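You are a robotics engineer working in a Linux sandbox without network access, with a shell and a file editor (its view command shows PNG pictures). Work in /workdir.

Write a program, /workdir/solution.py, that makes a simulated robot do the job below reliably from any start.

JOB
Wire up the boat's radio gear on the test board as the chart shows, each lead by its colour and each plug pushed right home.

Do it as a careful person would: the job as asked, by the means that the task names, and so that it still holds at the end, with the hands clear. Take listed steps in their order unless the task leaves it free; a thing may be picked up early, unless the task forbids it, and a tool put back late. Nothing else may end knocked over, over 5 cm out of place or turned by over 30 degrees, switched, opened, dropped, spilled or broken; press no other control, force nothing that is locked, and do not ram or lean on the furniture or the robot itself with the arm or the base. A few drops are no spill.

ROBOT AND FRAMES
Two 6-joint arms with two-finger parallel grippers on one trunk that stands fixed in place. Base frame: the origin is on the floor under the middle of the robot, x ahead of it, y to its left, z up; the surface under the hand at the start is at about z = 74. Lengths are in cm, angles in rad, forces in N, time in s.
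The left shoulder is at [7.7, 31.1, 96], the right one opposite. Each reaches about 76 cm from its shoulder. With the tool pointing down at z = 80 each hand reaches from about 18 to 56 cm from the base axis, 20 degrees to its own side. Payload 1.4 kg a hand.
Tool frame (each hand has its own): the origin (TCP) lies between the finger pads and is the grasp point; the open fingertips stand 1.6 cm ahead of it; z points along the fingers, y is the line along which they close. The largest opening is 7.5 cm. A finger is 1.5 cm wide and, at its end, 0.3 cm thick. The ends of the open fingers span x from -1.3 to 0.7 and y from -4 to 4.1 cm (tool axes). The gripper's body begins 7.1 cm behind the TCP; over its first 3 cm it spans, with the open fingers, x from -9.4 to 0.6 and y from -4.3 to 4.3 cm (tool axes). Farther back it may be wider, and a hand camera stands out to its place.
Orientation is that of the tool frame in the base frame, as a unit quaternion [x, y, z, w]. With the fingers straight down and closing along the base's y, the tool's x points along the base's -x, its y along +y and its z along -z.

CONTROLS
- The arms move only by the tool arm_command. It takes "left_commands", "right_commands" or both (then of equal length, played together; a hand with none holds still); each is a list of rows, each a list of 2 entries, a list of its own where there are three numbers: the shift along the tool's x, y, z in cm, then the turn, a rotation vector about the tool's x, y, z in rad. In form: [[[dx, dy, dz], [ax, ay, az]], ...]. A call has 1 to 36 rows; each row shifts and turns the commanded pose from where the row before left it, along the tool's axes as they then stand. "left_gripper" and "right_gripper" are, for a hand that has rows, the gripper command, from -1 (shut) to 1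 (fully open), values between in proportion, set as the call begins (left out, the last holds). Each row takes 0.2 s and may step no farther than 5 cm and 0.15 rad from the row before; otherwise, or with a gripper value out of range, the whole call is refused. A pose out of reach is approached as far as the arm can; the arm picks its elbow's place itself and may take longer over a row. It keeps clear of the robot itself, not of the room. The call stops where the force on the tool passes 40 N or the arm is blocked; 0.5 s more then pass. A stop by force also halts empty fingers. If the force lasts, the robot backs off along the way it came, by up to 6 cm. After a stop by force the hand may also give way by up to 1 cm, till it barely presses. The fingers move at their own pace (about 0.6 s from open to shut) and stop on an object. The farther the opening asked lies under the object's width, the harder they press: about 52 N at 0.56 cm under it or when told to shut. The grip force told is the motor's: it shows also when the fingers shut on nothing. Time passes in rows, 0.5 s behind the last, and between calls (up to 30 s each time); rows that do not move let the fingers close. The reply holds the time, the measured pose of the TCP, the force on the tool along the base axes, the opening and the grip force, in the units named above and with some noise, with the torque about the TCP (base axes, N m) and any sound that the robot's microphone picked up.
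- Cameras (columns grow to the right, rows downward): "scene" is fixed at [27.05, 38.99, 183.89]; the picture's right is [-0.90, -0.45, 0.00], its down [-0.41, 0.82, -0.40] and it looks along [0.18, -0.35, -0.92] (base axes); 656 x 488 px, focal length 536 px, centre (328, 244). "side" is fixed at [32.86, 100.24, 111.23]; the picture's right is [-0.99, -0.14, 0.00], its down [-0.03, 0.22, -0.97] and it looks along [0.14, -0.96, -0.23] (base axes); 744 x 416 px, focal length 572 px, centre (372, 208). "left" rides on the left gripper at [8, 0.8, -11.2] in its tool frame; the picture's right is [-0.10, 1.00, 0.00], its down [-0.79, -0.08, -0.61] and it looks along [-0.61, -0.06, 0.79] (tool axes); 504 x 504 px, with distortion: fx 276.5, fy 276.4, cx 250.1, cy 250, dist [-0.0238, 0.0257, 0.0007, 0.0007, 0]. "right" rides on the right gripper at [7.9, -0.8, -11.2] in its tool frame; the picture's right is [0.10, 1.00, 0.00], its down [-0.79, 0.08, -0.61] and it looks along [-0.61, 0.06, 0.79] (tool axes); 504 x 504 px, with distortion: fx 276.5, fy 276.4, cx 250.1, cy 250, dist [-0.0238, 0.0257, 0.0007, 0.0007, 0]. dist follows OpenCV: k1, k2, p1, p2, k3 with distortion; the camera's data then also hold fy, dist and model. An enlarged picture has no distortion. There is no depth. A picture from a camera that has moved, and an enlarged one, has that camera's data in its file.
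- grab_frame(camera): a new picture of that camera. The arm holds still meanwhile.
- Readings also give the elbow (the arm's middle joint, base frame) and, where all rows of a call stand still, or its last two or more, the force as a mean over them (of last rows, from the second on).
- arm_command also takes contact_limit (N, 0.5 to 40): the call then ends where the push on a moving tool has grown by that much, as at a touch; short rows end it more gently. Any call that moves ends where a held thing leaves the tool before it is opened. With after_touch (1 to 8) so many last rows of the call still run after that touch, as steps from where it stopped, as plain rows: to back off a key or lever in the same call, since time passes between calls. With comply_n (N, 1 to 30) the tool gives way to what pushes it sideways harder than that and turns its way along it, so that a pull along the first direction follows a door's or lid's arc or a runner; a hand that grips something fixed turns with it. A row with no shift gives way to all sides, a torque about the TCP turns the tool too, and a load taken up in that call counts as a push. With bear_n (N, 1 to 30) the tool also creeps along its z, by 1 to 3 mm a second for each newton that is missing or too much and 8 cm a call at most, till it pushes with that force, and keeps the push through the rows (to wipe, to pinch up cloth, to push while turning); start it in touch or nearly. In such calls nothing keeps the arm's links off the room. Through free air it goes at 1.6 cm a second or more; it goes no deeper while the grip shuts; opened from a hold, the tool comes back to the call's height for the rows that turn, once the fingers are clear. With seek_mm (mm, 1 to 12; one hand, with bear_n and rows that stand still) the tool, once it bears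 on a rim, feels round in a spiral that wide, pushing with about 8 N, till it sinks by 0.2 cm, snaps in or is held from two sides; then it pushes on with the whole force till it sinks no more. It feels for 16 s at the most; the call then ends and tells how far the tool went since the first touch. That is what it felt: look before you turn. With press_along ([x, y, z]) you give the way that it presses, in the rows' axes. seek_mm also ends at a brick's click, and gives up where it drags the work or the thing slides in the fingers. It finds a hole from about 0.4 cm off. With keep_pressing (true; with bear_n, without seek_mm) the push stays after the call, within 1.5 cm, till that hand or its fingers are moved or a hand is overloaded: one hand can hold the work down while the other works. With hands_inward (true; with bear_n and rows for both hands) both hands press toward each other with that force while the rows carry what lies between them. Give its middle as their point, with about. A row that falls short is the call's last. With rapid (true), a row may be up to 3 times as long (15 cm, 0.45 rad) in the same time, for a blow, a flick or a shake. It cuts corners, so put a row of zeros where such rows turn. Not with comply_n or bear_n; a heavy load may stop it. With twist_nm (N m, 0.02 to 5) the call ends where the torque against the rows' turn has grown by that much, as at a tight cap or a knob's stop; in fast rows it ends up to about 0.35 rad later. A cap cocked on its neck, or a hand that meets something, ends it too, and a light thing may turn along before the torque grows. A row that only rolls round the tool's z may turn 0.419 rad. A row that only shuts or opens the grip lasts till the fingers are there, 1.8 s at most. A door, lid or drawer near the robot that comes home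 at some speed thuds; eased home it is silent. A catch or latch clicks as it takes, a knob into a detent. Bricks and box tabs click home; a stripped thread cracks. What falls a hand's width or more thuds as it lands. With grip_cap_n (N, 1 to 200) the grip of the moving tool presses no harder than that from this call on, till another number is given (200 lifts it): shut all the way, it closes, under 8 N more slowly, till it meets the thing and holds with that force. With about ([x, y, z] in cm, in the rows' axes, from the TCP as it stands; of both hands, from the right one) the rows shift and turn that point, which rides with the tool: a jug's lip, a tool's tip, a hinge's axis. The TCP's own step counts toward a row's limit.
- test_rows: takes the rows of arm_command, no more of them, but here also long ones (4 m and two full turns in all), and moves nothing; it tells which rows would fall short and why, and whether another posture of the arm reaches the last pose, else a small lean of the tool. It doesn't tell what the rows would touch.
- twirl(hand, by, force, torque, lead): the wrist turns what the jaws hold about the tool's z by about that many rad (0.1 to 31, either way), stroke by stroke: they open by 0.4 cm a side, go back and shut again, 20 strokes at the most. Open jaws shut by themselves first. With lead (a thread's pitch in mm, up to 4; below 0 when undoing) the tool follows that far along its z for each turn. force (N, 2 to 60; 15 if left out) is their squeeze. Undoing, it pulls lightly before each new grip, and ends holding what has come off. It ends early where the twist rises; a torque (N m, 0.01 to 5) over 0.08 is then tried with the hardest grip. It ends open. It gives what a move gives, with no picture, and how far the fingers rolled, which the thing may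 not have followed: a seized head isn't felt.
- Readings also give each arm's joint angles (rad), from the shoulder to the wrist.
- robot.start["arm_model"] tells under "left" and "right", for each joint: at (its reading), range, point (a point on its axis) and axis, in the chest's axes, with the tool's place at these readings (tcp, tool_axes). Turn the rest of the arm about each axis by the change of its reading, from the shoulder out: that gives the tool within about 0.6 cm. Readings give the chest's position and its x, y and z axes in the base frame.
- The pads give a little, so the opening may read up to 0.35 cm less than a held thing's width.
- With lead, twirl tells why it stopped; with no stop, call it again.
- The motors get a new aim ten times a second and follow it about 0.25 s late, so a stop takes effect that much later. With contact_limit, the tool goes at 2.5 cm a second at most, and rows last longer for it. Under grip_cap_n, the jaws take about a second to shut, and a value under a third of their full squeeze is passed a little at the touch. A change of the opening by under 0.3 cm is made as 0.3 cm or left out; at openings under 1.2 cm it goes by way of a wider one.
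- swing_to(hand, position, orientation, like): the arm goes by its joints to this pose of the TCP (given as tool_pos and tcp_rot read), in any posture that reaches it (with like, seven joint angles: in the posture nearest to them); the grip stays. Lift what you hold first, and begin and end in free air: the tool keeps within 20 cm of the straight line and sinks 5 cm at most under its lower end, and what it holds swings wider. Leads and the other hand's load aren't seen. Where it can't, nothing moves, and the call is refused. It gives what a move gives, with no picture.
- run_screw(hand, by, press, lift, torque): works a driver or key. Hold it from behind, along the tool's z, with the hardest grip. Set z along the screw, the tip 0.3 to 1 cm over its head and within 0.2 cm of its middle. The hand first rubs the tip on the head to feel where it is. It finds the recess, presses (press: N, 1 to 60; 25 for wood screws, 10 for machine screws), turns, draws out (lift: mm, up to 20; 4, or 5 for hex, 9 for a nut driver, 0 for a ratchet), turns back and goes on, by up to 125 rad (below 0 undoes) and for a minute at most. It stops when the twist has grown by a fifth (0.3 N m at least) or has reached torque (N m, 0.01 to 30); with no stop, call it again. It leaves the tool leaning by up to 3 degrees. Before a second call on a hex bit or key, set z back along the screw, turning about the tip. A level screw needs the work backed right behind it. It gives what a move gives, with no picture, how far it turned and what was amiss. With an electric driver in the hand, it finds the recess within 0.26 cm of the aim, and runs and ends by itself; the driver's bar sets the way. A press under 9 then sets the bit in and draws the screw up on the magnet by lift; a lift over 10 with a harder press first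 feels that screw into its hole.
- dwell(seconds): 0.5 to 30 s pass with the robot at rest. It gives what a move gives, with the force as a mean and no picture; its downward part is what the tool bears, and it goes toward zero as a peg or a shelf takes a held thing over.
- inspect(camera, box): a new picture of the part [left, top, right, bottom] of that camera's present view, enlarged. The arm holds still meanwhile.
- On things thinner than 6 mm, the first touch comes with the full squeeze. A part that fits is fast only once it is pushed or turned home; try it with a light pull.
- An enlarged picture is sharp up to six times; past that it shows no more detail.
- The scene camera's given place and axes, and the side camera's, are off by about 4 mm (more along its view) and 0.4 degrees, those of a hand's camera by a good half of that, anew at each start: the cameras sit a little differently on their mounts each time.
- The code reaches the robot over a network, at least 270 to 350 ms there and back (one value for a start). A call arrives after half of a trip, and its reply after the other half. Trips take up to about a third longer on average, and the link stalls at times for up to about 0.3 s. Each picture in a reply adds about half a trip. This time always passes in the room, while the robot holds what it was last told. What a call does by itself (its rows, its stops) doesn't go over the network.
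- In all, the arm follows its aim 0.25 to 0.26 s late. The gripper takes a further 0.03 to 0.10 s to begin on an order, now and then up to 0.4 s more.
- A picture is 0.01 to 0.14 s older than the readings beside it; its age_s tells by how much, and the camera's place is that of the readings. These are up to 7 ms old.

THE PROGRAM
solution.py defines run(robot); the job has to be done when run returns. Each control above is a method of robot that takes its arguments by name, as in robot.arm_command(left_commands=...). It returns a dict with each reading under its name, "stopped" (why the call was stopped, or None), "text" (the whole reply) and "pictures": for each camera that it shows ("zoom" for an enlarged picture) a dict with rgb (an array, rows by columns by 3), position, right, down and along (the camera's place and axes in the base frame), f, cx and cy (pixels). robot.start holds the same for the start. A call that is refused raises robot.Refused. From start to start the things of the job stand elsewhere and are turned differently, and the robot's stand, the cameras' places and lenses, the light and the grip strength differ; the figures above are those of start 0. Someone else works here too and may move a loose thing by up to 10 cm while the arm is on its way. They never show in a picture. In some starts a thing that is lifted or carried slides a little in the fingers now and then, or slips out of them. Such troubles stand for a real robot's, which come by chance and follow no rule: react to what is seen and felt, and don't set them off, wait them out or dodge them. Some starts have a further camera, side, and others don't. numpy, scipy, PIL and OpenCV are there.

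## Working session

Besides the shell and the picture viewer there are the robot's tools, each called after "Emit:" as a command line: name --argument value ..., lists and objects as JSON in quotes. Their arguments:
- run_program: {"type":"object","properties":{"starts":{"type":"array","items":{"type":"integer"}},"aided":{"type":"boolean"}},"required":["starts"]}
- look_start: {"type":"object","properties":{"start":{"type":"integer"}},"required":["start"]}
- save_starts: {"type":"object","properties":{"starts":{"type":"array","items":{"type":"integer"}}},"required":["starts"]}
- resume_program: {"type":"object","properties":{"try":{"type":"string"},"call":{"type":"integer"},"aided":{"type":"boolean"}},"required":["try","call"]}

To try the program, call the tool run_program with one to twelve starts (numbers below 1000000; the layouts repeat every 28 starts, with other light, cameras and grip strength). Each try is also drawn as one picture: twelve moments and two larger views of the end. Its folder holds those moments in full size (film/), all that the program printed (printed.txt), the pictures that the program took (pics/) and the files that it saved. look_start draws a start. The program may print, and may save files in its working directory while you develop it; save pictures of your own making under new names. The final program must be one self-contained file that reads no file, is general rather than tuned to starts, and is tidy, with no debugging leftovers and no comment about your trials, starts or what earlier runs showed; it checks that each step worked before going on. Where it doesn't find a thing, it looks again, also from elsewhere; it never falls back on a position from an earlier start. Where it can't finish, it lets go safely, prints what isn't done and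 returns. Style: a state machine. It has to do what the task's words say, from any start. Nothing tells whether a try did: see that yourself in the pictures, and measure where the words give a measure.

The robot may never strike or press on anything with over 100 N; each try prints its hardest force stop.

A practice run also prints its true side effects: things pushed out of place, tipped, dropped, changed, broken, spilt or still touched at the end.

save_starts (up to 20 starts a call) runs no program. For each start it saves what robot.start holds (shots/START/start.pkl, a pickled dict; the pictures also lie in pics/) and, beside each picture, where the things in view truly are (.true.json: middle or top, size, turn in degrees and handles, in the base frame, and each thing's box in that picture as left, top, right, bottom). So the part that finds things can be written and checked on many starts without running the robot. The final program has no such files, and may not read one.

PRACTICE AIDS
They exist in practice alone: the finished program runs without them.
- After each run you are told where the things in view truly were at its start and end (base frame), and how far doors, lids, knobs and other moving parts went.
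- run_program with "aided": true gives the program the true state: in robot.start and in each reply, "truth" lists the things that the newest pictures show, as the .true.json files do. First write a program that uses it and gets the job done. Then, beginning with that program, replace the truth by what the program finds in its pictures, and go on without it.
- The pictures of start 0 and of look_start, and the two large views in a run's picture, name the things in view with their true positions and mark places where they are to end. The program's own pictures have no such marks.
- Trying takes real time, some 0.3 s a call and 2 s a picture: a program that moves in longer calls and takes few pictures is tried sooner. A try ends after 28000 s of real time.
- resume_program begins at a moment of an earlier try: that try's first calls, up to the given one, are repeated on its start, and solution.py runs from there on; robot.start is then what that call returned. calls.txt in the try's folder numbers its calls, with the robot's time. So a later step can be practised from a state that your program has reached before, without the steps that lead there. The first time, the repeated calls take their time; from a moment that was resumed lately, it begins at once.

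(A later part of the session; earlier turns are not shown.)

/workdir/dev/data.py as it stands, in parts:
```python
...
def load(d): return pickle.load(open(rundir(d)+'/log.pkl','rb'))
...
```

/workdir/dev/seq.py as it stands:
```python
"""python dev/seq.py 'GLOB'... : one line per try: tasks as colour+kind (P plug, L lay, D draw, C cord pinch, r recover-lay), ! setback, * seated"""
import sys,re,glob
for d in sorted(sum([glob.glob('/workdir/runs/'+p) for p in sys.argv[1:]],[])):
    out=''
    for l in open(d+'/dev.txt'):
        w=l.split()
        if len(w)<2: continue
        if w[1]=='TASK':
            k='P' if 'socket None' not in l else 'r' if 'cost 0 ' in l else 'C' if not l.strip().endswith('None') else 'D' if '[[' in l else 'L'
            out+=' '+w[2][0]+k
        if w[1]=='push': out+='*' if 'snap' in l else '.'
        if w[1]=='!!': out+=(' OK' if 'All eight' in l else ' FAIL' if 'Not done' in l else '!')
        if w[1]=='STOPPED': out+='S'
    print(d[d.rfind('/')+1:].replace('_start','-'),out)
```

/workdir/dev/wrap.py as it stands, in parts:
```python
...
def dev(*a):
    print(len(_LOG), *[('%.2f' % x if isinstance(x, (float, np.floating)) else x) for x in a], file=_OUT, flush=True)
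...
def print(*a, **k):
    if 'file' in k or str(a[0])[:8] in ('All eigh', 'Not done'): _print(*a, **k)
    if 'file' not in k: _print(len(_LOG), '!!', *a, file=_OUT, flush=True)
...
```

Emit:
run_program --starts '[225,230,231,232,233,234,235,236,239,241,242,243]'

```text
start 225: the program ran to its end; ended at 1045 s after 480 calls; force stops 0; side effects: none; picture: runs/054_start225/film.png
truly, at the start (base frame, cm): green lead middle [54.3, 30.2, 74.2]; green plug middle [36.1, 32.0, 74.6], turned 84.0 degrees; green plug middle [72.5, 28.3, 74.6], turned -96.0 degrees; blue lead middle [44.1, 5.5, 74.2]; blue plug middle [43.3, 23.7, 74.6], turned 3.0 degrees; blue plug middle [45.0, -12.8, 74.6], turned -177.0 degrees; yellow lead middle [40.7, -0.3, 74.2]; yellow plug middle [37.6, 20.1, 74.6], turned 9.0 degrees; yellow plug middle [44.0, -20.6, 74.6], turned -171.0 degrees; red lead middle [53.8, -35.3, 74.2]; red plug middle [35.8, -33.1, 74.6], turned 83.0 degrees; red plug middle [71.7, -37.7, 74.6], turned -97.0 degrees; scrap tray middle [38.5, 41.0, 75.4], turned -90.0 degrees; motor clamp middle [36.8, 57.0, 74.5], turned -95.0 degrees; thumb nut middle [42.3, 57.0, 74.8], turned 0.0 degrees; launch hull middle [52.0, 55.0, 79.0], turned -90.0 degrees
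truly, at the end (base frame, cm): green lead middle [39.2, 14.7, 76.0]; green plug middle [49.2, 13.3, 77.7], turned -81.0 degrees; green plug middle [48.2, 19.4, 77.7], turned -80.0 degrees; blue lead middle [41.0, 5.3, 76.0]; blue plug middle [50.0, 8.4, 77.7], turned -81.0 degrees; blue plug middle [51.1, 2.3, 77.7], turned -80.0 degrees; yellow lead middle [44.5, -15.4, 75.7]; yellow plug middle [51.7, -2.7, 77.7], turned -80.0 degrees; yellow plug middle [55.6, -25.9, 77.7], turned -81.0 degrees; red lead middle [43.9, -13.6, 76.0]; red plug middle [52.5, -7.6, 77.7], turned -80.0 degrees; red plug middle [54.0, -16.3, 77.7], turned -80.0 degrees; scrap tray middle [38.5, 41.0, 75.4], turned -90.0 degrees; motor clamp middle [36.8, 57.0, 74.5], turned -95.0 degrees; thumb nut middle [42.3, 57.0, 74.8], turned 0.0 degrees; launch hull middle [52.0, 55.0, 79.0], turned -90.0 degrees
All eight plugs are home.

start 230: the program ran to its end; ended at 1156 s after 564 calls; force stops 0; side effects: none; picture: runs/054_start230/film.png
truly, at the start (base frame, cm): green lead middle [60.2, 14.7, 74.2]; green plug middle [42.0, 13.1, 74.6], turned 95.0 degrees; green plug middle [78.4, 16.3, 74.6], turned -85.0 degrees; blue lead middle [43.3, -22.0, 74.2]; blue plug middle [43.3, -3.7, 74.6], turned 0.0 degrees; blue plug middle [43.3, -40.3, 74.6], turned -180.0 degrees; yellow lead middle [39.2, -14.5, 74.2]; yellow plug middle [42.2, 5.8, 74.6], turned -8.0 degrees; yellow plug middle [36.4, -34.9, 74.6], turned 172.0 degrees; red lead middle [52.6, -47.6, 74.2]; red plug middle [34.9, -51.1, 74.6], turned 101.0 degrees; motor clamp middle [36.8, 42.0, 74.5], turned -95.0 degrees; thumb nut middle [42.3, 42.0, 74.8], turned 0.0 degrees; scrap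 tray middle [38.5, 26.0, 75.4], turned -90.0 degrees; new motor middle [39.4, 54.2, 75.1], turned -86.0 degrees; launch hull middle [52.0, 40.0, 79.0], turned -90.0 degrees
truly, at the end (base frame, cm): green lead middle [38.3, 4.5, 75.9]; green plug middle [48.3, 1.6, 77.7], turned -80.0 degrees; green plug middle [47.3, 7.7, 77.7], turned -80.0 degrees; blue lead middle [41.8, -7.9, 77.4]; blue plug middle [50.1, -9.5, 77.7], turned -80.0 degrees; blue plug middle [49.1, -3.3, 77.7], turned -81.0 degrees; yellow lead middle [43.6, -27.2, 75.7]; yellow plug middle [50.8, -14.4, 77.7], turned -81.0 degrees; yellow plug middle [54.6, -37.6, 77.7], turned -81.0 degrees; red lead middle [42.9, -24.8, 75.8]; red plug middle [51.6, -19.3, 77.7], turned -81.0 degrees; red plug middle [53.0, -28.0, 77.7], turned -81.0 degrees; motor clamp middle [36.8, 42.0, 74.5], turned -95.0 degrees; scrap tray middle [38.5, 26.0, 75.4], turned -90.0 degrees; thumb nut middle [42.3, 42.0, 74.8], turned 0.0 degrees; launch hull middle [52.0, 40.0, 79.0], turned -90.0 degrees
All eight plugs are home.

start 231: the program ran to its end; ended at 806 s after 390 calls; force stops 0; side effects: none; picture: runs/054_start231/film.png
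truly, at the start (base frame, cm): green lead middle [51.5, 22.6, 74.2]; green plug middle [33.3, 21.1, 74.6], turned 95.0 degrees; green plug middle [69.8, 24.0, 74.6], turned -85.0 degrees; blue lead middle [39.5, -3.4, 74.2]; blue plug middle [40.4, 14.9, 74.6], turned -3.0 degrees; blue plug middle [38.6, -21.7, 74.6], turned 177.0 degrees; yellow lead middle [32.7, -8.2, 74.2]; yellow plug middle [36.1, 12.1, 74.6], turned -9.0 degrees; yellow plug middle [29.4, -28.5, 74.6], turned 171.0 degrees; red lead middle [47.8, -36.9, 74.2]; red plug middle [30.0, -34.1, 74.6], turned 81.0 degrees; red plug middle [65.7, -39.9, 74.6], turned -99.0 degrees; radio test board middle [49.9, -8.0, 80.2], turned -91.0 degrees; scrap tray middle [33.5, 36.0, 75.4], turned -90.0 degrees; wiring chart middle [72.0, -10.0, 87.3], turned -83.0 degrees
truly, at the end (base frame, cm): green lead middle [34.7, 12.7, 76.0]; green plug middle [44.5, 9.1, 77.7], turned -90.0 degrees; green plug middle [44.6, 15.3, 77.7], turned -92.0 degrees; blue lead middle [36.1, 4.4, 76.1]; blue plug middle [44.2, -2.1, 77.7], turned -92.0 degrees; blue plug middle [44.4, 4.1, 77.7], turned -91.0 degrees; yellow lead middle [34.3, -18.3, 75.8]; yellow plug middle [43.9, -7.1, 77.7], turned -91.0 degrees; yellow plug middle [43.2, -30.6, 77.7], turned -91.0 degrees; red lead middle [34.3, -15.9, 76.1]; red plug middle [43.8, -12.2, 77.7], turned -99.0 degrees; red plug middle [43.6, -20.9, 77.7], turned -91.0 degrees; scrap tray middle [33.5, 36.0, 75.4], turned -90.0 degrees; motor clamp middle [31.8, 52.0, 74.5], turned -95.0 degrees; thumb nut middle [37.3, 52.0, 74.8], turned 0.0 degrees; launch hull middle [47.0, 50.0, 79.0], turned -90.0 degrees
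All eight plugs are home.

start 232: the program ran to its end; ended at 854 s after 416 calls; force stops 1, the hardest at 40 N; side effects: none; picture: runs/054_start232/film.png
truly, at the start (base frame, cm): green lead middle [55.6, 20.8, 74.3]; green plug middle [37.3, 19.9, 74.6], turned 93.0 degrees; green plug middle [73.8, 21.5, 74.6], turned -87.0 degrees; blue lead middle [33.5, -4.4, 74.2]; blue plug middle [29.1, 12.9, 74.6], turned 2.0 degrees; blue plug middle [38.4, -21.8, 74.6], turned -169.0 degrees; yellow lead middle [32.6, -0.2, 74.3]; yellow plug middle [31.9, 20.4, 74.6], turned 9.0 degrees; yellow plug middle [33.0, -20.8, 74.6], turned -172.0 degrees; red lead middle [53.2, -37.1, 74.2]; red plug middle [35.1, -37.8, 74.6], turned 92.0 degrees; red plug middle [71.3, -36.5, 74.6], turned -88.0 degrees; radio test board middle [51.9, -6.9, 80.3], turned -100.0 degrees; scrap tray middle [33.5, 36.0, 75.4], turned -90.0 degrees
truly, at the end (base frame, cm): green lead middle [35.3, 16.1, 75.9]; green plug middle [44.7, 10.6, 77.7], turned -94.0 degrees; green plug middle [44.8, 16.8, 77.7], turned -95.0 degrees; blue lead middle [39.4, 6.1, 76.2]; blue plug middle [43.8, -0.6, 77.7], turned -95.0 degrees; blue plug middle [44.3, 5.6, 77.7], turned 86.0 degrees; yellow lead middle [33.1, -16.6, 75.9]; yellow plug middle [43.2, -5.6, 77.7], turned 86.0 degrees; yellow plug middle [41.1, -29.0, 77.7], turned 85.0 degrees; red lead middle [33.0, -14.8, 76.5]; red plug middle [42.8, -10.5, 77.7], turned -95.0 degrees; red plug middle [42.1, -19.3, 77.8], turned 94.0 degrees; scrap tray middle [33.5, 36.0, 75.4], turned -90.0 degrees; motor clamp middle [31.8, 52.0, 74.5], turned -95.0 degrees; thumb nut middle [37.3, 52.0, 74.8], turned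 0.0 degrees; launch hull middle [47.0, 50.0, 79.0], turned -90.0 degrees
All eight plugs are home.

start 233: the program ran to its end; ended at 1013 s after 496 calls; force stops 1, the hardest at 40 N; side effects: none; picture: runs/054_start233/film.png
truly, at the start (base frame, cm): green lead middle [51.9, 23.8, 74.2]; green plug middle [33.7, 21.6, 74.6], turned 97.0 degrees; green plug middle [70.0, 26.0, 74.6], turned -83.0 degrees; blue lead middle [39.0, -7.1, 74.2]; blue plug middle [41.5, 11.0, 74.6], turned -11.0 degrees; blue plug middle [37.2, -25.2, 74.6], turned 174.0 degrees; yellow lead middle [40.7, -0.6, 74.3]; yellow plug middle [40.4, 19.7, 74.6], turned -8.0 degrees; yellow plug middle [41.0, -21.0, 74.6], turned 178.0 degrees; red lead middle [57.2, -34.8, 74.2]; red plug middle [39.6, -39.3, 74.6], turned 104.0 degrees; red plug middle [74.7, -30.5, 74.6], turned -76.0 degrees; radio test board middle [53.1, -5.4, 80.2], turned -83.0 degrees; scrap tray middle [33.5, 36.0, 75.4], turned -90.0 degrees; launch hull middle [47.0, 50.0, 79.0], turned -90.0 degrees
truly, at the end (base frame, cm): green lead middle [35.0, 13.2, 76.0]; green plug middle [45.4, 10.6, 77.7], turned -80.0 degrees; green plug middle [44.2, 16.7, 77.7], turned -81.0 degrees; blue lead middle [38.5, 0.6, 76.1]; blue plug middle [47.3, -0.4, 77.7], turned -81.0 degrees; blue plug middle [46.2, 5.7, 77.7], turned -81.0 degrees; yellow lead middle [41.1, -19.0, 75.9]; yellow plug middle [47.9, -5.4, 77.7], turned 98.0 degrees; yellow plug middle [51.8, -28.6, 77.7], turned 99.0 degrees; red lead middle [40.5, -13.5, 77.8]; red plug middle [48.7, -10.3, 77.7], turned -89.0 degrees; red plug middle [50.2, -19.0, 77.7], turned -80.0 degrees; scrap tray middle [33.5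, 36.0, 75.4], turned -90.0 degrees; motor clamp middle [31.8, 52.0, 74.5], turned -95.0 degrees; thumb nut middle [37.3, 52.0, 74.8], turned 0.0 degrees; launch hull middle [47.0, 50.0, 79.0], turned -90.0 degrees
All eight plugs are home.

start 234: the program ran to its end; ended at 778 s after 384 calls; force stops 1, the hardest at 40 N; side effects: none; picture: runs/054_start234/film.png
truly, at the start (base frame, cm): green lead middle [47.9, 24.9, 74.2]; green plug middle [29.7, 27.0, 74.6], turned 83.0 degrees; green plug middle [66.0, 22.7, 74.6], turned -97.0 degrees; blue lead middle [38.4, -13.7, 74.2]; blue plug middle [36.6, 4.5, 74.6], turned 6.0 degrees; blue plug middle [40.3, -31.9, 74.6], turned -174.0 degrees; yellow lead middle [30.3, -11.3, 74.2]; yellow plug middle [31.9, 9.2, 74.6], turned -4.0 degrees; yellow plug middle [28.7, -31.8, 74.6], turned 176.0 degrees; red lead middle [47.4, -39.1, 74.2]; red plug middle [29.3, -39.7, 74.6], turned 91.0 degrees; red plug middle [65.4, -38.8, 74.6], turned -89.0 degrees; radio test board middle [53.6, -6.3, 80.2], turned -97.0 degrees; scrap tray middle [33.5, 36.0, 75.4], turned -90.0 degrees; launch hull middle [47.0, 50.0, 79.0], turned -90.0 degrees
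truly, at the end (base frame, cm): green lead middle [40.2, 14.6, 75.8]; green plug middle [49.4, 11.3, 77.7], turned -97.0 degrees; green plug middle [50.1, 17.5, 77.7], turned -97.0 degrees; blue lead middle [40.0, 6.7, 76.1]; blue plug middle [48.1, 0.2, 77.7], turned -97.0 degrees; blue plug middle [48.9, 6.3, 77.7], turned -96.0 degrees; yellow lead middle [36.8, -15.3, 75.7]; yellow plug middle [47.3, -4.8, 77.7], turned -95.0 degrees; yellow plug middle [44.7, -28.1, 77.7], turned -96.0 degrees; red lead middle [37.1, -12.5, 76.0]; red plug middle [46.8, -9.8, 77.8], turned -97.0 degrees; red plug middle [45.8, -18.5, 77.7], turned -93.0 degrees; scrap tray middle [33.5, 36.0, 75.4], turned -90.0 degrees; motor clamp middle [31.8, 52.0, 74.5], turned -95.0 degrees; launch hull middle [47.0, 50.0, 79.0], turned -90.0 degrees; thumb nut middle [37.3, 52.0, 74.8], turned 0.0 degrees
All eight plugs are home.

start 235: the program ran to its end; ended at 796 s after 407 calls; force stops 0; side effects: none; picture: runs/054_start235/film.png
truly, at the start (base frame, cm): green lead middle [47.7, 25.8, 74.2]; green plug middle [29.4, 26.2, 74.6], turned 89.0 degrees; green plug middle [66.0, 25.3, 74.6], turned -91.0 degrees; blue lead middle [39.0, 1.1, 74.2]; blue plug middle [38.1, 19.4, 74.6], turned 3.0 degrees; blue plug middle [40.0, -17.2, 74.6], turned -177.0 degrees; yellow lead middle [28.2, -9.6, 74.2]; yellow plug middle [29.1, 11.0, 74.6], turned -3.0 degrees; yellow plug middle [27.3, -30.1, 74.6], turned 177.0 degrees; red lead middle [48.6, -37.4, 74.2]; red plug middle [30.7, -40.3, 74.6], turned 99.0 degrees; red plug middle [66.4, -34.6, 74.6], turned -81.0 degrees; radio test board middle [50.8, -6.2, 80.2], turned -93.0 degrees; scrap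 tray middle [33.5, 36.0, 75.4], turned -90.0 degrees
truly, at the end (base frame, cm): green lead middle [36.1, 14.0, 75.8]; green plug middle [45.6, 11.1, 77.7], turned -93.0 degrees; green plug middle [45.9, 17.3, 77.7], turned -93.0 degrees; blue lead middle [35.4, 4.4, 75.9]; blue plug middle [45.3, 6.1, 77.7], turned -93.0 degrees; blue plug middle [45.0, -0.1, 77.7], turned -93.0 degrees; yellow lead middle [34.6, -16.2, 75.7]; yellow plug middle [44.5, -5.1, 77.7], turned -93.0 degrees; yellow plug middle [43.3, -28.5, 77.7], turned -92.0 degrees; red lead middle [34.7, -13.5, 75.9]; red plug middle [44.3, -10.1, 77.7], turned -93.0 degrees; red plug middle [43.8, -18.9, 77.7], turned -94.0 degrees; scrap tray middle [33.5, 36.0, 75.4], turned -90.0 degrees; motor clamp middle [31.8, 52.0, 74.5], turned -95.0 degrees; thumb nut middle [37.3, 52.0, 74.8], turned 0.0 degrees; launch hull middle [47.0, 50.0, 79.0], turned -90.0 degrees
All eight plugs are home.

start 236: the program ran to its end; ended at 857 s after 417 calls; force stops 0; side effects: none; picture: runs/054_start236/film.png
truly, at the start (base frame, cm): green lead middle [54.6, 21.3, 74.2]; green plug middle [36.6, 24.4, 74.6], turned 80.0 degrees; green plug middle [72.7, 18.3, 74.6], turned -100.0 degrees; blue lead middle [37.7, -5.4, 74.2]; blue plug middle [38.2, 12.9, 74.6], turned -1.0 degrees; blue plug middle [37.3, -23.7, 74.6], turned 179.0 degrees; yellow lead middle [31.9, -5.2, 74.2]; yellow plug middle [32.8, 15.4, 74.6], turned -2.0 degrees; yellow plug middle [31.1, -25.7, 74.6], turned 178.0 degrees; red lead middle [50.6, -39.9, 74.2]; red plug middle [32.7, -37.6, 74.6], turned 82.0 degrees; red plug middle [68.5, -42.5, 74.6], turned -98.0 degrees; radio test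 board middle [50.5, -8.1, 80.2], turned -98.0 degrees; scrap tray middle [33.5, 36.0, 75.4], turned -90.0 degrees
truly, at the end (base frame, cm): green lead middle [37.7, 14.6, 76.1]; green plug middle [46.9, 9.6, 77.7], turned 80.0 degrees; green plug middle [47.8, 15.8, 77.7], turned -99.0 degrees; blue lead middle [38.3, 6.2, 76.0]; blue plug middle [45.3, -1.4, 77.7], turned -99.0 degrees; blue plug middle [46.2, 4.7, 77.7], turned -98.0 degrees; yellow lead middle [33.7, -16.0, 75.7]; yellow plug middle [44.4, -6.4, 77.7], turned -98.0 degrees; yellow plug middle [41.0, -29.6, 77.7], turned -99.0 degrees; red lead middle [34.0, -14.5, 75.9]; red plug middle [43.6, -11.3, 77.6], turned -96.0 degrees; red plug middle [42.4, -20.0, 77.7], turned -101.0 degrees; scrap tray middle [33.5, 36.0, 75.4], turned -90.0 degrees; motor clamp middle [31.8, 52.0, 74.5], turned -95.0 degrees; thumb nut middle [37.3, 52.0, 74.8], turned 0.0 degrees; launch hull middle [47.0, 50.0, 79.0], turned -90.0 degrees
All eight plugs are home.

start 239: the program ran to its end; ended at 782 s after 380 calls; force stops 0; side effects: rg red a on the floor; rg red b on the floor; picture: runs/054_start239/film.png
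truly, at the start (base frame, cm): green lead middle [48.6, 36.3, 74.2]; green plug middle [30.3, 37.3, 74.6], turned 87.0 degrees; green plug middle [66.9, 35.2, 74.6], turned -93.0 degrees; blue lead middle [39.0, -1.9, 74.2]; blue plug middle [35.9, 16.1, 74.6], turned 10.0 degrees; blue plug middle [42.2, -20.0, 74.6], turned -170.0 degrees; yellow lead middle [28.8, -0.8, 74.2]; yellow plug middle [29.8, 19.8, 74.6], turned -3.0 degrees; yellow plug middle [27.9, -21.3, 74.6], turned 177.0 degrees; red lead middle [51.0, -30.7, 74.2]; red plug middle [33.1, -28.5, 74.6], turned 83.0 degrees; red plug middle [68.9, -33.1, 74.6], turned -97.0 degrees; radio test board middle [53.5, 1.9, 80.2], turned -96.0 degrees; scrap tray middle [33.5, 46.0, 75.4], turned -90.0 degrees
truly, at the end (base frame, cm): green lead middle [40.0, 24.0, 76.3]; green plug middle [49.4, 19.4, 77.7], turned 82.0 degrees; green plug middle [50.1, 25.6, 77.7], turned 84.0 degrees; blue lead middle [40.7, 15.5, 76.0]; blue plug middle [48.2, 8.3, 77.7], turned -97.0 degrees; blue plug middle [48.9, 14.5, 77.7], turned -96.0 degrees; yellow lead middle [36.9, -7.2, 75.8]; yellow plug middle [47.4, 3.3, 77.7], turned -94.0 degrees; yellow plug middle [44.8, -20.0, 77.7], turned -96.0 degrees; red lead middle [20.1, -30.0, 0.5]; red plug middle [9.3, -36.6, 0.6], turned 110.0 degrees; scrap tray middle [33.5, 46.0, 75.4], turned -90.0 degrees; motor clamp middle [31.8, 62.0, 74.5], turned -95.0 degrees; launch hull middle [47.0, 60.0, 79.0], turned -90.0 degrees; thumb nut middle [37.3, 62.0, 74.8], turned 0.0 degrees
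Not done: red (2 not home)

start 241: the program ran to its end; ended at 806 s after 407 calls; force stops 0; side effects: none; picture: runs/054_start241/film.png
truly, at the start (base frame, cm): green lead middle [52.2, 23.8, 74.2]; green plug middle [34.1, 26.5, 74.6], turned 81.0 degrees; green plug middle [70.3, 21.0, 74.6], turned -99.0 degrees; blue lead middle [40.5, -8.2, 74.2]; blue plug middle [42.3, 10.0, 74.6], turned -6.0 degrees; blue plug middle [38.7, -26.4, 74.6], turned 174.0 degrees; yellow lead middle [31.7, -10.5, 74.2]; yellow plug middle [33.1, 10.0, 74.6], turned -4.0 degrees; yellow plug middle [30.5, -31.1, 74.6], turned 176.0 degrees; red lead middle [56.6, -37.1, 74.2]; red plug middle [38.9, -33.5, 74.6], turned 78.0 degrees; radio test board middle [51.9, -4.0, 80.2], turned -94.0 degrees; scrap tray middle [33.5, 36.0, 75.4], turned -90.0 degrees; wiring chart middle [73.1, -10.4, 87.3], turned -91.0 degrees
truly, at the end (base frame, cm): green lead middle [37.5, 16.2, 76.0]; green plug middle [46.9, 13.4, 77.7], turned -95.0 degrees; green plug middle [47.3, 19.6, 77.7], turned -92.0 degrees; blue lead middle [36.6, 6.4, 75.9]; blue plug middle [46.6, 8.4, 77.7], turned -94.0 degrees; blue plug middle [46.2, 2.2, 77.7], turned -94.0 degrees; yellow lead middle [35.6, -13.6, 75.7]; yellow plug middle [45.6, -2.8, 77.7], turned -93.0 degrees; yellow plug middle [44.1, -26.2, 77.7], turned -93.0 degrees; red lead middle [35.8, -10.7, 76.0]; red plug middle [45.3, -7.8, 77.8], turned -94.0 degrees; red plug middle [44.7, -16.6, 77.7], turned -92.0 degrees; scrap tray middle [33.5, 36.0, 75.4], turned -90.0 degrees; motor clamp middle [31.8, 52.0, 74.5], turned -95.0 degrees; thumb nut middle [37.3, 52.0, 74.8], turned 0.0 degrees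; launch hull middle [47.0, 50.0, 79.0], turned -90.0 degrees
All eight plugs are home.

start 242: the program ran to its end; ended at 970 s after 457 calls; force stops 1, the hardest at 40 N; side effects: none; picture: runs/054_start242/film.png
truly, at the start (base frame, cm): green lead middle [47.5, 28.8, 74.2]; green plug middle [29.3, 26.8, 74.6], turned 96.0 degrees; green plug middle [65.7, 30.8, 74.6], turned -84.0 degrees; blue lead middle [38.4, -2.6, 74.2]; blue plug middle [37.2, 15.6, 74.6], turned 4.0 degrees; blue plug middle [39.5, -20.9, 74.6], turned -176.0 degrees; yellow lead middle [41.2, 3.0, 74.2]; yellow plug middle [38.0, 23.3, 74.6], turned 9.0 degrees; yellow plug middle [44.6, -17.3, 74.6], turned -171.0 degrees; red lead middle [49.8, -34.6, 74.2]; red plug middle [31.9, -36.4, 74.6], turned 95.0 degrees; red plug middle [67.8, -33.0, 74.6], turned -85.0 degrees; radio test board middle [53.5, -1.5, 80.2], turned -92.0 degrees; scrap tray middle [33.5, 41.0, 75.4], turned -90.0 degrees
truly, at the end (base frame, cm): green lead middle [38.3, 20.5, 76.1]; green plug middle [47.9, 15.7, 77.7], turned -91.0 degrees; green plug middle [48.1, 21.9, 77.7], turned -92.0 degrees; blue lead middle [39.7, 5.3, 76.0]; blue plug middle [47.6, 4.5, 77.7], turned -92.0 degrees; blue plug middle [47.8, 10.7, 77.7], turned -92.0 degrees; yellow lead middle [37.6, -12.8, 76.1]; yellow plug middle [47.2, -0.5, 77.7], turned 90.0 degrees; yellow plug middle [46.4, -24.0, 77.7], turned 88.0 degrees; red lead middle [37.5, -8.7, 76.0]; red plug middle [47.0, -5.5, 77.7], turned -91.0 degrees; red plug middle [46.8, -14.3, 77.8], turned -91.0 degrees; scrap tray middle [33.5, 41.0, 75.4], turned -90.0 degrees; motor clamp middle [31.8, 57.0, 74.5],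 turned -95.0 degrees; launch hull middle [47.0, 55.0, 79.0], turned -90.0 degrees; thumb nut middle [37.3, 57.0, 74.8], turned 0.0 degrees
All eight plugs are home.

start 243: the program ran to its end; ended at 807 s after 398 calls; force stops 0; side effects: none; picture: runs/054_start243/film.png
truly, at the start (base frame, cm): green lead middle [61.1, 26.9, 74.2]; green plug middle [42.8, 27.4, 74.6], turned 89.0 degrees; blue lead middle [42.9, -1.3, 74.2]; blue plug middle [43.2, 17.0, 74.6], turned -1.0 degrees; blue plug middle [42.7, -19.6, 74.6], turned 179.0 degrees; yellow lead middle [33.8, -8.7, 74.2]; yellow plug middle [34.9, 11.8, 74.6], turned -3.0 degrees; yellow plug middle [32.7, -29.3, 74.6], turned 177.0 degrees; red lead middle [61.3, -36.2, 74.2]; red plug middle [43.3, -35.4, 74.6], turned 87.0 degrees; radio test board middle [54.4, -4.1, 80.2], turned -90.0 degrees; scrap tray middle [38.5, 36.0, 75.4], turned -90.0 degrees; wiring chart middle [73.8, -0.5, 87.3], turned -97.0 degrees
truly, at the end (base frame, cm): green lead middle [38.7, 15.6, 76.1]; green plug middle [48.4, 12.9, 77.7], turned -92.0 degrees; green plug middle [48.5, 19.1, 77.7], turned 86.0 degrees; blue lead middle [38.6, 5.6, 75.9]; blue plug middle [48.4, 7.9, 77.7], turned -90.0 degrees; blue plug middle [48.4, 1.7, 77.7], turned -90.0 degrees; yellow lead middle [38.8, -14.7, 75.8]; yellow plug middle [48.1, -3.3, 77.7], turned -90.0 degrees; yellow plug middle [48.1, -26.8, 77.7], turned -90.0 degrees; red lead middle [38.7, -11.9, 76.0]; red plug middle [48.1, -8.3, 77.7], turned -90.0 degrees; red plug middle [48.1, -17.1, 77.7], turned -89.0 degrees; scrap tray middle [38.5, 36.0, 75.4], turned -90.0 degrees; motor clamp middle [36.8, 52.0, 74.5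], turned -95.0 degrees; thumb nut middle [42.3, 52.0, 74.8], turned 0.0 degrees; launch hull middle [52.0, 50.0, 79.0], turned -90.0 degrees
All eight plugs are home.
```

```bash
cd /workdir; python dev/seq.py '054*' '051*'; awk '/TASK red/{s=1} s' runs/054_start239/dev.txt | grep -vE ' (camera shift|seated\?|view|wall|==) ' | cut -c1-190 | head -60; ls runs/054_start239/state*
```

```text
051-196  yL bP* gD gP* gP* bP* yL yL yP! yr yP.* yL yP* rD rP* rP* OK
051-198  yL bP* gD gP* gP* bL bP* yP* yP* rD rP* rP* OK
051-199  yL bP* gD gP* gP* bL bP* yP.* yC yP* rD rP* rP* OK
051-200  yL bP* gD gP* gP* bP* yP* yP* rD rP* rP* OK
051-201  yL bP* gD gP..* gP* bP* yP.* yP* rD rP* rP* OK
051-209  yL bP* gD gP* gP.* bPS.* yP.* yP* rD rP* rP* OK
051-210  yL bP* gD gP.* gL gPS.* bL bP* yP.* yP* rD rP* rP* OK
051-212  yL bP* gD gP...S.S.* gP* bP* yP* yC yP.* rD rP..* rP* OK
051-216  yL bP* bP* gD gP* gP! gP! gr gP* yP* yP* rD rP* rP* OK
051-217  yL bP.* gDS gP* gP* bP* yP* yP* rD rP* rP* OK
051-220  yL bP* bP* gD gP* gP* yL yL yP* yP* rC rC rC rD rP* rPS.* OK
051-221  yL bP.* gD gP..! gr! gr! grS! bP.! br bP.! br yL bL bP.! br yP* yP* rD rP* rP* gD! bP.! br bP.! br gC! gr! bP* gLS! gL! grS! gr gL! gP! gL! gP! gP! FAIL
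054-225  yL bP* gD gP* gP* bP* yP* yC yC! yC yPS...* rD rP* rP* OK
054-230  yL bP* gD gP.* gC gC gP* bL bP.! br yL bP* yP* yC yP* rD rP* rP* OK
054-231  yL bP* gD gP...S.S...* gP* bP* yP* yP* rD rP* rP* OK
054-232  yL bP* gD gP.* gP* bCS! bP* yP* yP* rD rP.* rP* OK
054-233  yL bP* gD gP* gPS.* bL bP* yP* yC yP* rD rP* rP......! rr rP* OK
054-234  yL bPS.* gD gP* gP* bP* yP* yP* rD rP* rP* OK
054-235  yL bP* bP* gD gP.* gP* yP* yP* rD rP* rC rP* OK
054-236  yL bP* gD gP* gP* bP* yP* yP.* rD rP* rL rP* OK
054-239  yL bP...* gD gP..* gP* bP* yP* yP* rDS! rr! rr! rr! FAIL
054-241  yL bP! br bP* gD gP* gP* bP* yP* yP* rD rP* rP* OK
054-242  yL bP.* gD gP.* gPS....* bP* yP* yC yP* rD rP* rP* OK
054-243  yL bP* gD gP* gP* bP* yP* yP* rD rP* rP.* OK
310 TASK red [-11.8 -31.8] -168.00 right [20.  0.  0.] True 3.20 cost 5.02 socket None ('spot', array([-18.6,  -2.2]), 132) [[-3.0, -33.0, 26.0], [-28.0, -33.0, 26.0]] None
315 hover 0.67 [-0.8  -0.21 -0.19] [2.21 0.9 ]
316 above [-0.05  0.12  0.02]
317 down [-0.14  0.01 -0.19] [-1.3, 0.1, 9.3]
318 shut [-0.08  0.11 -0.21] 1.12
320 tow 0.90 [-13. -33.  10.] [-0.5, 0.9, -1.7]
321 tow 1.12 [-10. -33.  16.] [0.7, 0.0, -1.3]
322 tow 1.24 [ -7. -33.  21.] [1.0, 0.5, -1.9]
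323 tow 0.78 [ -3. -33.  27.] [-1.0, -0.5, -1.7]
324 tow 1.18 [ -9. -33.  28.] [2.1, -0.2, 0.7]
325 tow 1.38 [-15. -33.  28.] [1.9, -0.7, 0.2]
326 tow 1.23 [-21. -32.  28.] [1.2, -1.9, 1.7]
327 STOPPED arm_command stopped in row 3 (right hand): the arm was blocked (forearm on something outside); the commanded pose is now the measured one
327 !! lay_down: arm_command stopped: stopped in row 3 (right hand): the arm was blocked (forearm on something outside); the commanded pose is now the measured one
328 TASK red [-24.45 -32.47] -178.00 right [20.  0.  0.] True 3.20 cost 0 socket None ('spot', array([-12.6 , -32.01]), -166) () None
329 tow 1.30 [-25. -32.  23.] [-1.3, 0.6, 1.0]
330 tow 7.63 [-25. -32.  23.] [-0.9, 0.3, 0.2]
330 !! lay_down: the lead is caught
331 TASK red [-24.15 -32.14] -178.00 right [20.  0.  0.] True 3.20 cost 0 socket None ('spot', array([-24.15, -32.14]), -178) () None
332 tow 5.86 [-25. -32.  23.] [-0.2, 0.3, 1.9]
332 !! lay_down: the lead is caught
333 TASK red [-24.11 -32.12] -178.00 right [20.  0.  0.] True 3.20 cost 0 socket None ('spot', array([-12.6 , -32.01]), -166) () None
334 tow 5.86 [-25. -32.  23.] [0.3, 1.1, 0.5]
334 !! lay_down: the lead is caught
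335 heard thud, thud
341 board [49.49  2.91] -5.26 skews [-0.13  0.08 -0.16 -0.44  0.81 -0.27] [ 0.08  0.05  0.27 -1.04 -1.64 -0.99]
341 plugs seated [5.8, 23.2, 17.0, 12.0, 0.8, -22.65]
346 board [49.37  2.73] -5.06 skews [-0.07 -0.04 -0.28 -0.28  0.95 -0.51] [-0.05  0.11  0.23 -0.51 -2.11 -0.53]
346 plugs seated [5.8, 23.2, 17.0, 12.0, 0.8, -22.65]
351 board [49.23  2.57] -6.61 skews [-0.06 -0.2  -0.33  0.42 -0.1   0.3 ] [-0.16  0.19 -0.12 -0.31 -1.14  1.1 ]
351 plugs seated [5.8, 23.2, 17.0, 12.0, 0.8, -22.65]
356 board [49.34  2.88] -5.29 skews [-0.13  0.01 -0.26 -0.49  1.01 -0.35] [ 0.06  0.12  0.09 -0.93 -1.23 -0.86]
356 plugs seated [5.8, 23.2, 17.0, 12.0, 0.8, -22.65]
361 board [49.26  2.52] -6.14 skews [-0.03 -0.08 -0.4   0.26  0.56  0.11] [-0.17  0.09 -0.03 -0.36 -1.57  0.7 ]
361 plugs seated [5.8, 23.2, 17.0, 12.0, 0.8, -22.65]
366 board [49.25  2.73] -5.13 skews [-0.1  -0.06 -0.42  0.11  1.13 -0.4 ] [-0.05  0.11  0.06 -0.68 -1.53 -0.79]
366 plugs seated [5.8, 23.2, 17.0, 12.0, 0.8, -22.65]
371 board [48.93  2.51] -6.46 skews [-0.04 -0.08 -0.43  0.78  0.49  0.22] [-0.15  0.05 -0.21 -0.45 -0.8   0.91]
371 plugs seated [5.8, 23.2, 17.0, 12.0, 0.8, -22.65]
376 board [49.26  2.96] -5.26 skews [-0.15  0.08 -0.31 -0.55  1.22 -0.32] [ 0.08  0.06  0.05 -1.01 -1.1  -0.95]
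376 plugs seated [5.8, 23.2, 17.0, 12.0, 0.8, -22.65]
380 !! Not done: red (2 not home)
380 END real 1357
runs/054_start239/state0.pkl
runs/054_start239/state133.pkl
runs/054_start239/state168.pkl
runs/054_start239/state201.pkl
runs/054_start239/state236.pkl
runs/054_start239/state24.pkl
runs/054_start239/state271.pkl
runs/054_start239/state305.pkl
runs/054_start239/state336.pkl
runs/054_start239/state341.pkl
runs/054_start239/state346.pkl
runs/054_start239/state351.pkl
runs/054_start239/state356.pkl
runs/054_start239/state361.pkl
runs/054_start239/state366.pkl
runs/054_start239/state371.pkl
runs/054_start239/state97.pkl
```

```bash
cd /workdir && python - <<'E'
import sys;sys.path.insert(0,'/workdir/dev')
from replay import *
from data import *
log=load('054_start239')
for i in range(323,338): print(i,log[i][0],log[i][2].get('right_tool_pos'),log[i][2].get('right_joint angles'),log[i][2].get('right_elbow'),log[i][2].get('right_contact_force'))
print(log[330][2]['text'][:600])
E
grep ' wall ' runs/054_start239/dev.txt | head -3; grep -n "def joints_for" -B2 -A45 src/a_geometry.py; ls runs/054_start239/film
```

```text
323 arm_command [42.15, -29.39, 101.1] [0.042, -0.119, 0.0, 1.925, 0.637, 1.651, 0.089] [4.9, -30.0, 122.19] [-1.0, -0.5, -1.7]
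324 arm_command [36.75, -28.98, 102.26] [0.072, -0.323, 0.0, 2.037, 0.733, 1.676, 0.129] [-0.43, -30.49, 120.99] [2.1, -0.2, 0.7]
325 arm_command [30.56, -28.15, 102.56] [0.136, -0.543, 0.0, 2.138, 0.873, 1.709, 0.182] [-5.49, -31.58, 118.58] [1.9, -0.7, 0.2]
326 arm_command [24.09, -27.26, 102.54] [0.271, -0.757, 0.0, 2.197, 1.068, 1.777, 0.288] [-9.6, -34.29, 115.21] [1.2, -1.9, 1.7]
327 arm_command [20.15, -27.04, 102.22] [0.403, -0.845, 0.0, 2.201, 1.227, 1.848, 0.417] [-10.3, -37.0, 113.52] [-0.2, 1.0, 0.6]
328 arm_command [20.33, -26.92, 102.24] [0.403, -0.841, 0.0, 2.201, 1.216, 1.841, 0.4] [-10.29, -36.9, 113.6] [-0.1, 1.0, -0.2]
329 arm_command [20.57, -26.78, 97.18] [0.339, -0.829, 0.0, 2.384, 1.087, 1.772, 0.36] [-10.49, -35.81, 113.78] [-1.3, 0.6, 1.0]
330 arm_command [20.74, -26.65, 97.24] [0.339, -0.829, 0.0, 2.386, 1.077, 1.768, 0.358] [-10.49, -35.81, 113.78] [-0.9, 0.3, 0.2]
331 arm_command [20.75, -26.65, 97.23] [0.339, -0.829, 0.0, 2.386, 1.075, 1.768, 0.358] [-10.49, -35.81, 113.78] [-1.8, 0.7, 1.1]
332 arm_command [20.77, -26.64, 97.19] [0.339, -0.829, 0.0, 2.388, 1.073, 1.768, 0.358] [-10.49, -35.81, 113.78] [-0.2, 0.3, 1.9]
333 arm_command [20.79, -26.63, 97.19] [0.339, -0.829, 0.0, 2.388, 1.072, 1.768, 0.358] [-10.49, -35.81, 113.78] [-0.9, 1.4, 0.6]
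334 arm_command [20.82, -26.64, 97.16] [0.339, -0.829, 0.0, 2.388, 1.072, 1.768, 0.358] [-10.49, -35.81, 113.78] [0.3, 1.1, 0.5]
335 arm_command [20.8, -26.63, 97.14] [0.339, -0.829, 0.0, 2.389, 1.072, 1.768, 0.354] [-10.49, -35.81, 113.78] [-0.5, 0.3, 1.6]
336 arm_command [20.8, -26.63, 97.12] [0.339, -0.829, 0.0, 2.389, 1.072, 1.768, 0.354] [-10.49, -35.81, 113.78] [-1.4, -0.3, 1.7]
337 swing_to [24.39, -3.33, 104.02] [0.955, 0.19, 0.0, 1.356, 1.457, 1.766, 1.011] [10.02, -24.29, 121.89] [-0.5, -2.9, -1.8]
time_s: 712.5
left_tool_pos: [28.62, 38.03, 100.79]
left_tcp_rot: [-0.009, 0.991, 0.011, 0.132]
left_contact_force: [0.5, -0.2, 0.2]
left_ft_torque: [0.0, -0.03, -0.02]
left_grip_width: 0.0
left_grasp_force: 40.2
left_joint angles: [-0.33, -0.195, 0.0, 1.878, 1.201, 1.508, -0.304]
left_elbow: [3.11, 29.02, 121.9]
right_tool_pos: [20.74, -26.65, 97.24]
right_tcp_rot: [0.034, 0.963, -0.004, 0.268]
right_contact_force: [-0.9, 0.3, 0.2]
right_ft_torque: [-0.02, 0.03, -0.03]
right_grip_width: 1.12
right_grasp_force: 52.1
right_joint angles: [0.339, -0.829, 0.0, 2.386, 1.077, 1.768, 0.358]
right_elb
5 wall -42.43 0.34 0.09
29 wall -42.25 0.24 0.06
102 wall -42.23 0.24 0.07
149-
150-
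151:def joints_for(side, pose):
152-    """Joint angles for a tool pose; beyond the arm's length they fall outside their range."""
153-    sign = SIDES[side]
154-    x, z = pose[:3, 0], pose[:3, 2]
155-    wrist = pose[:3, 3] - 4.4 * x - 16.63 * z - [6, 30 * sign, 96]
156-    bearing = np.arctan2(wrist[1], wrist[0])
157-    out = direction(bearing)
158-    across = np.array([-out[1], out[0], 0])
159-    last = unit(z - (z @ across) * across)
160-    ahead, high = (wrist - 7.4 * last) @ out - 2, (wrist - 7.4 * last)[2]
161-    cosine = (ahead ** 2 + high ** 2 - UPPER_ARM ** 2 - FOREARM ** 2) / (2 * UPPER_ARM * FOREARM)
162-    bend = np.arccos(np.clip(cosine, -1, 1))
163-    shoulder = np.arctan2(ahead, high) - np.arctan2(FOREARM * np.sin(bend),
164-                                                    UPPER_ARM + FOREARM * np.cos(bend))
165-    elbow = bend + FOREARM_BEND
166-    tilt = np.arctan2(last @ out, last[2]) % (2 * np.pi) - shoulder - elbow
167-    level = last[2] * out - (last @ out) * UP
168-    roll = np.arctan2(np.linalg.det([level, x, z]), level @ x)
169-    return np.array([-sign * bearing, shoulder, elbow, tilt,
170-                     np.arccos(np.clip(-sign * (z @ across), -1, 1)), -sign * roll])
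171-
172-
173-def joint_margin(joints):
174-    """How far the joints are from their limits and the elbow from being straight."""
175-    return min((joints - JOINT_MIN).min(), (JOINT_MAX - joints).min(),
176-               (joints[2] - FOREARM_BEND - 0.2) / 2)
177-
178-
179-def deflection(side, joints, tool_point, force):
180-    """How far the soft joints have to be aimed beyond their place to exert a force."""
181-    place = apply(tool_pose(side, joints), tool_point)
182-    torques = [(apply(tool_pose(side, joints + 1e-5 * axis), tool_point) - place) @ force / 1e-5
183-               for axis in np.eye(6)]
184-    return np.array(torques) / JOINT_STIFFNESS
185-
186-
00_0s.png
01_33s.png
02_56s.png
03_95s.png
04_138s.png
05_179s.png
06_256s.png
07_317s.png
08_447s.png
09_624s.png
10_695s.png
11_782s.png
```

View /workdir/runs/054_start239/film.png

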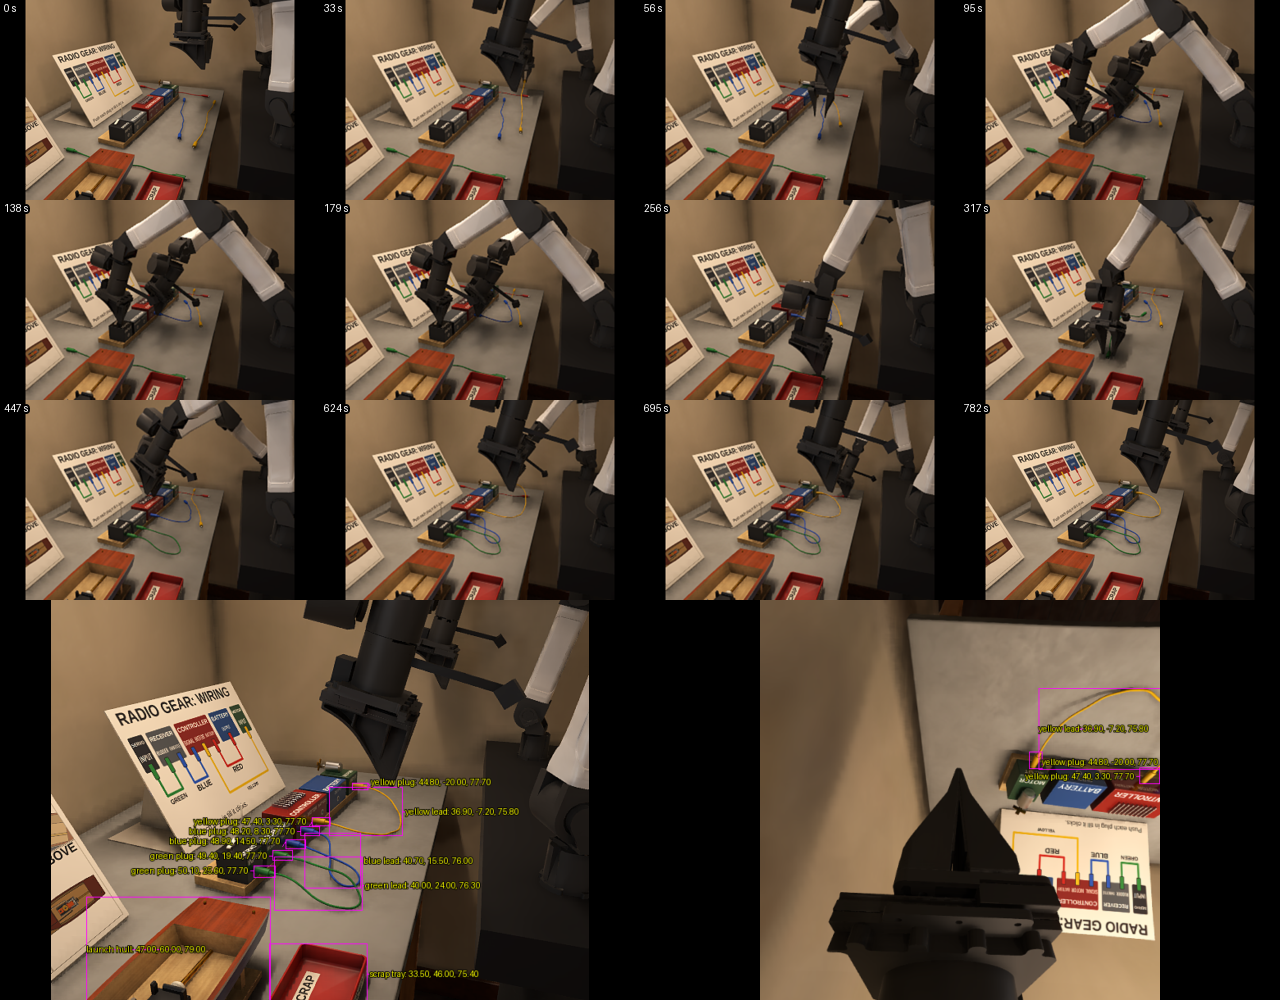

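```bash
cd /workdir && python - <<'E'
import sys,glob,re,gc;sys.path.insert(0,'/workdir/dev')
from replay import *
from data import *
log=load('054_start239')
print(log[330][2]['text'][600:1100])
print([k for k in log[330][2].keys()])
del log
for d in sorted(glob.glob('runs/05[14]*')):
    log=load(d.split('/')[-1]);wall=np.median([float(l.split()[2]) for l in open(d+'/dev.txt') if l.split()[1:2]==['wall']])
    E=np.array([[i,*l[2]['right_elbow']] for i,l in enumerate(log) if isinstance(l[2],dict) and 'right_elbow' in l[2]])
    k=E[:,2].argmin();T=np.array([[i,*l[2][s+'_tool_pos']] for i,l in enumerate(log) for s in ('left','right') if isinstance(l[2],dict) and 'right_elbow' in l[2]]);j=T[:,1].argmin()
    print(d[5:],'wall %.1f'%wall,'elbow',E[k],'gap %.1f'%(E[k,2]-wall),'min tool x',T[j]);del log;gc.collect()
E
sed -n 100,150p src/a_geometry.py
```

```text
ow: [-10.49, -35.81, 113.78]
right hand out of reach, approached as far as the arm can: row 1 (row 1: the arm would meet the robot's body; short by 2.1 cm and 0.035 rad)
right joints allow a turn about the tool's z of: [1.92, 0.0]
chest position: [-0.01, 0.02, 96.01]
chest axes: [[1.0, 0.0, 0.0], [0.0, 1.0, 0.0], [0.0, 0.0, 1.0]]
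hardest press of base, trunk or arm so far: 35 N
stops so far: 1
['stopped', 'text', 'time_s', 'left_tool_pos', 'left_tcp_rot', 'left_contact_force', 'left_ft_torque', 'left_grip_width', 'left_grasp_force', 'left_joint angles', 'left_elbow', 'right_tool_pos', 'right_tcp_rot', 'right_contact_force', 'right_ft_torque', 'right_grip_width', 'right_grasp_force', 'right_joint angles', 'right_elbow', 'right hand out of reach, approached as far as the arm can', "right joints allow a turn about the tool's z of", 'chest position', 'chest axes', 'hardest press of base, trunk or arm so far', 'stops so far', 'pictures']
051_start196 wall -47.0 elbow [ 23.    29.31 -34.22 111.1 ] gap 12.8 min tool x [ 87.    20.4   19.89 100.76]
051_start198 wall -62.2 elbow [301.    18.59 -41.92 117.51] gap 20.3 min tool x [ 82.    18.68  14.19 101.57]
051_start199 wall -47.0 elbow [ 20.    21.41 -34.19 118.4 ] gap 12.8 min tool x [ 85.    19.91  20.25 100.8 ]
051_start200 wall -57.5 elbow [ 21.    18.3  -38.18 119.1 ] gap 19.4 min tool x [ 82.    19.02  13.21 101.45]
051_start201 wall -51.8 elbow [304.    -5.7  -36.1  117.61] gap 15.7 min tool x [ 81.    23.01  13.88 100.11]
051_start209 wall -42.1 elbow [332.    -5.79 -36.11 117.59] gap 6.0 min tool x [332.    24.6  -24.04 101.85]
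051_start210 wall -62.2 elbow [366.    21.82 -42.39 115.3 ] gap 19.8 min tool x [378.    20.96 -34.49 103.36]
051_start212 wall -47.5 elbow [342.   -10.31 -36.1  113.9 ] gap 11.4 min tool x [341.    19.42 -24.83 101.  ]
051_start216 wall -62.3 elbow [ 22.    23.61 -41.51 114.3 ] gap 20.8 min tool x [121.    19.02   8.13 101.43]
051_start217 wall -51.5 elbow [388.    -4.01 -38.59 117.61] gap 12.9 min tool x [305.    16.23 -33.2  103.13]
051_start220 wall -46.8 elbow [459.    -7.5  -37.7  115.71] gap 9.1 min tool x [122.    19.86  23.68 101.06]
051_start221 wall -47.2 elbow [426.    -3.68 -37.28 118.3 ] gap 9.9 min tool x [201.    17.58  19.53 101.82]
054_start225 wall -47.0 elbow [ 25.    32.1  -34.2  105.99] gap 12.8 min tool x [ 80.    20.67  22.03 101.62]
054_start230 wall -62.1 elbow [313.    29.71 -41.3  106.28] gap 20.8 min tool x [ 85.    20.28  10.24 101.03]
054_start231 wall -52.0 elbow [301.    -7.41 -39.5  114.89] gap 12.5 min tool x [ 80.    16.32  19.31 100.9 ]
054_start232 wall -52.4 elbow [410.    -5.09 -36.89 117.7 ] gap 15.5 min tool x [313.    15.39 -33.83 102.5 ]
054_start233 wall -52.0 elbow [ 24.    26.41 -36.22 113.99] gap 15.8 min tool x [ 81.    16.72  19.22 101.25]
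054_start234 wall -52.3 elbow [299.    -9.21 -39.38 113.4 ] gap 12.9 min tool x [298.    17.23 -35.34 103.02]
054_start235 wall -52.4 elbow [297.    -2.2  -41.79 116.71] gap 10.6 min tool x [295.    16.09 -36.48 102.1 ]
054_start236 wall -51.9 elbow [302.   -3.9 -47.  111.1] gap 4.9 min tool x [301.    14.86 -29.62 102.95]
054_start239 wall -42.1 elbow [327.   -10.3  -37.   113.52] gap 5.1 min tool x [327.    20.15 -27.04 102.22]
054_start241 wall -51.7 elbow [322.    -1.19 -40.61 117.81] gap 11.1 min tool x [320.    17.41 -35.06 102.73]
054_start242 wall -47.0 elbow [374.    -2.79 -36.59 119.  ] gap 10.4 min tool x [ 94.    21.39  23.73 100.78]
054_start243 wall -51.8 elbow [299.    -2.71 -37.71 118.61] gap 14.1 min tool x [ 82.    21.13  19.72 101.08]
    return Rotation.from_matrix(pose[:3, :3]).as_rotvec()


def on_table(x, y, yaw):
    return frame([x, y, TABLE_HEIGHT]) @ turned(UP * yaw)


def hand_pose(point, yaw, pitch, roll=0.0, tool_point=(0, 0, 0)):
    """The fingers point down, lean forward by pitch and sideways by roll, head along yaw,
    and have tool_point at point."""
    return (frame(point) @ turned(UP * yaw) @ turned(EX * roll) @ turned(EY * (np.pi - pitch))
            @ frame(-np.asarray(tool_point, float)))


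def between(start, end, share):
    """The pose part of the way along the straight line from start to end."""
    pose = start @ turned(share * rotation_of(inverse(start) @ end))
    pose[:3, 3] = (1 - share) * start[:3, 3] + share * end[:3, 3]
    return pose


def robust(errors):
    """Residuals for least squares in which outliers count little."""
    return np.sign(errors) * np.sqrt(np.log1p(errors ** 2))


def best_fit(residuals, start, scale=1.0):
    """Least squares from a start, for unknowns that may be off by about `scale`."""
    start = np.asarray(start, float)
    step = least_squares(lambda step: residuals(start + step * scale), np.zeros(len(start))).x
    return start + step * scale


# ---------------------------------------------------------------------------- kinematics
def tool_pose(side, joints):
    sign = SIDES[side]
    out = direction(-sign * joints[0])
    across = np.cross(UP, out)

    def link(angle):
        return np.sin(angle) * out + np.cos(angle) * UP

    last = link(joints[1:4].sum())
    wrist = (np.array([6, 30 * sign, 96]) + 2 * out + UPPER_ARM * link(joints[1])
             + FOREARM * link(joints[1] + joints[2] - FOREARM_BEND) + 7.4 * last)
    z = np.sin(joints[4]) * last - sign * np.cos(joints[4]) * across
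    level = np.cross(across, last)
    x = np.cos(joints[5]) * level - sign * np.sin(joints[5]) * np.cross(z, level)
    return frame(wrist + 4.4 * x + 16.63 * z, np.stack([x, np.cross(z, x), z], 1))
```

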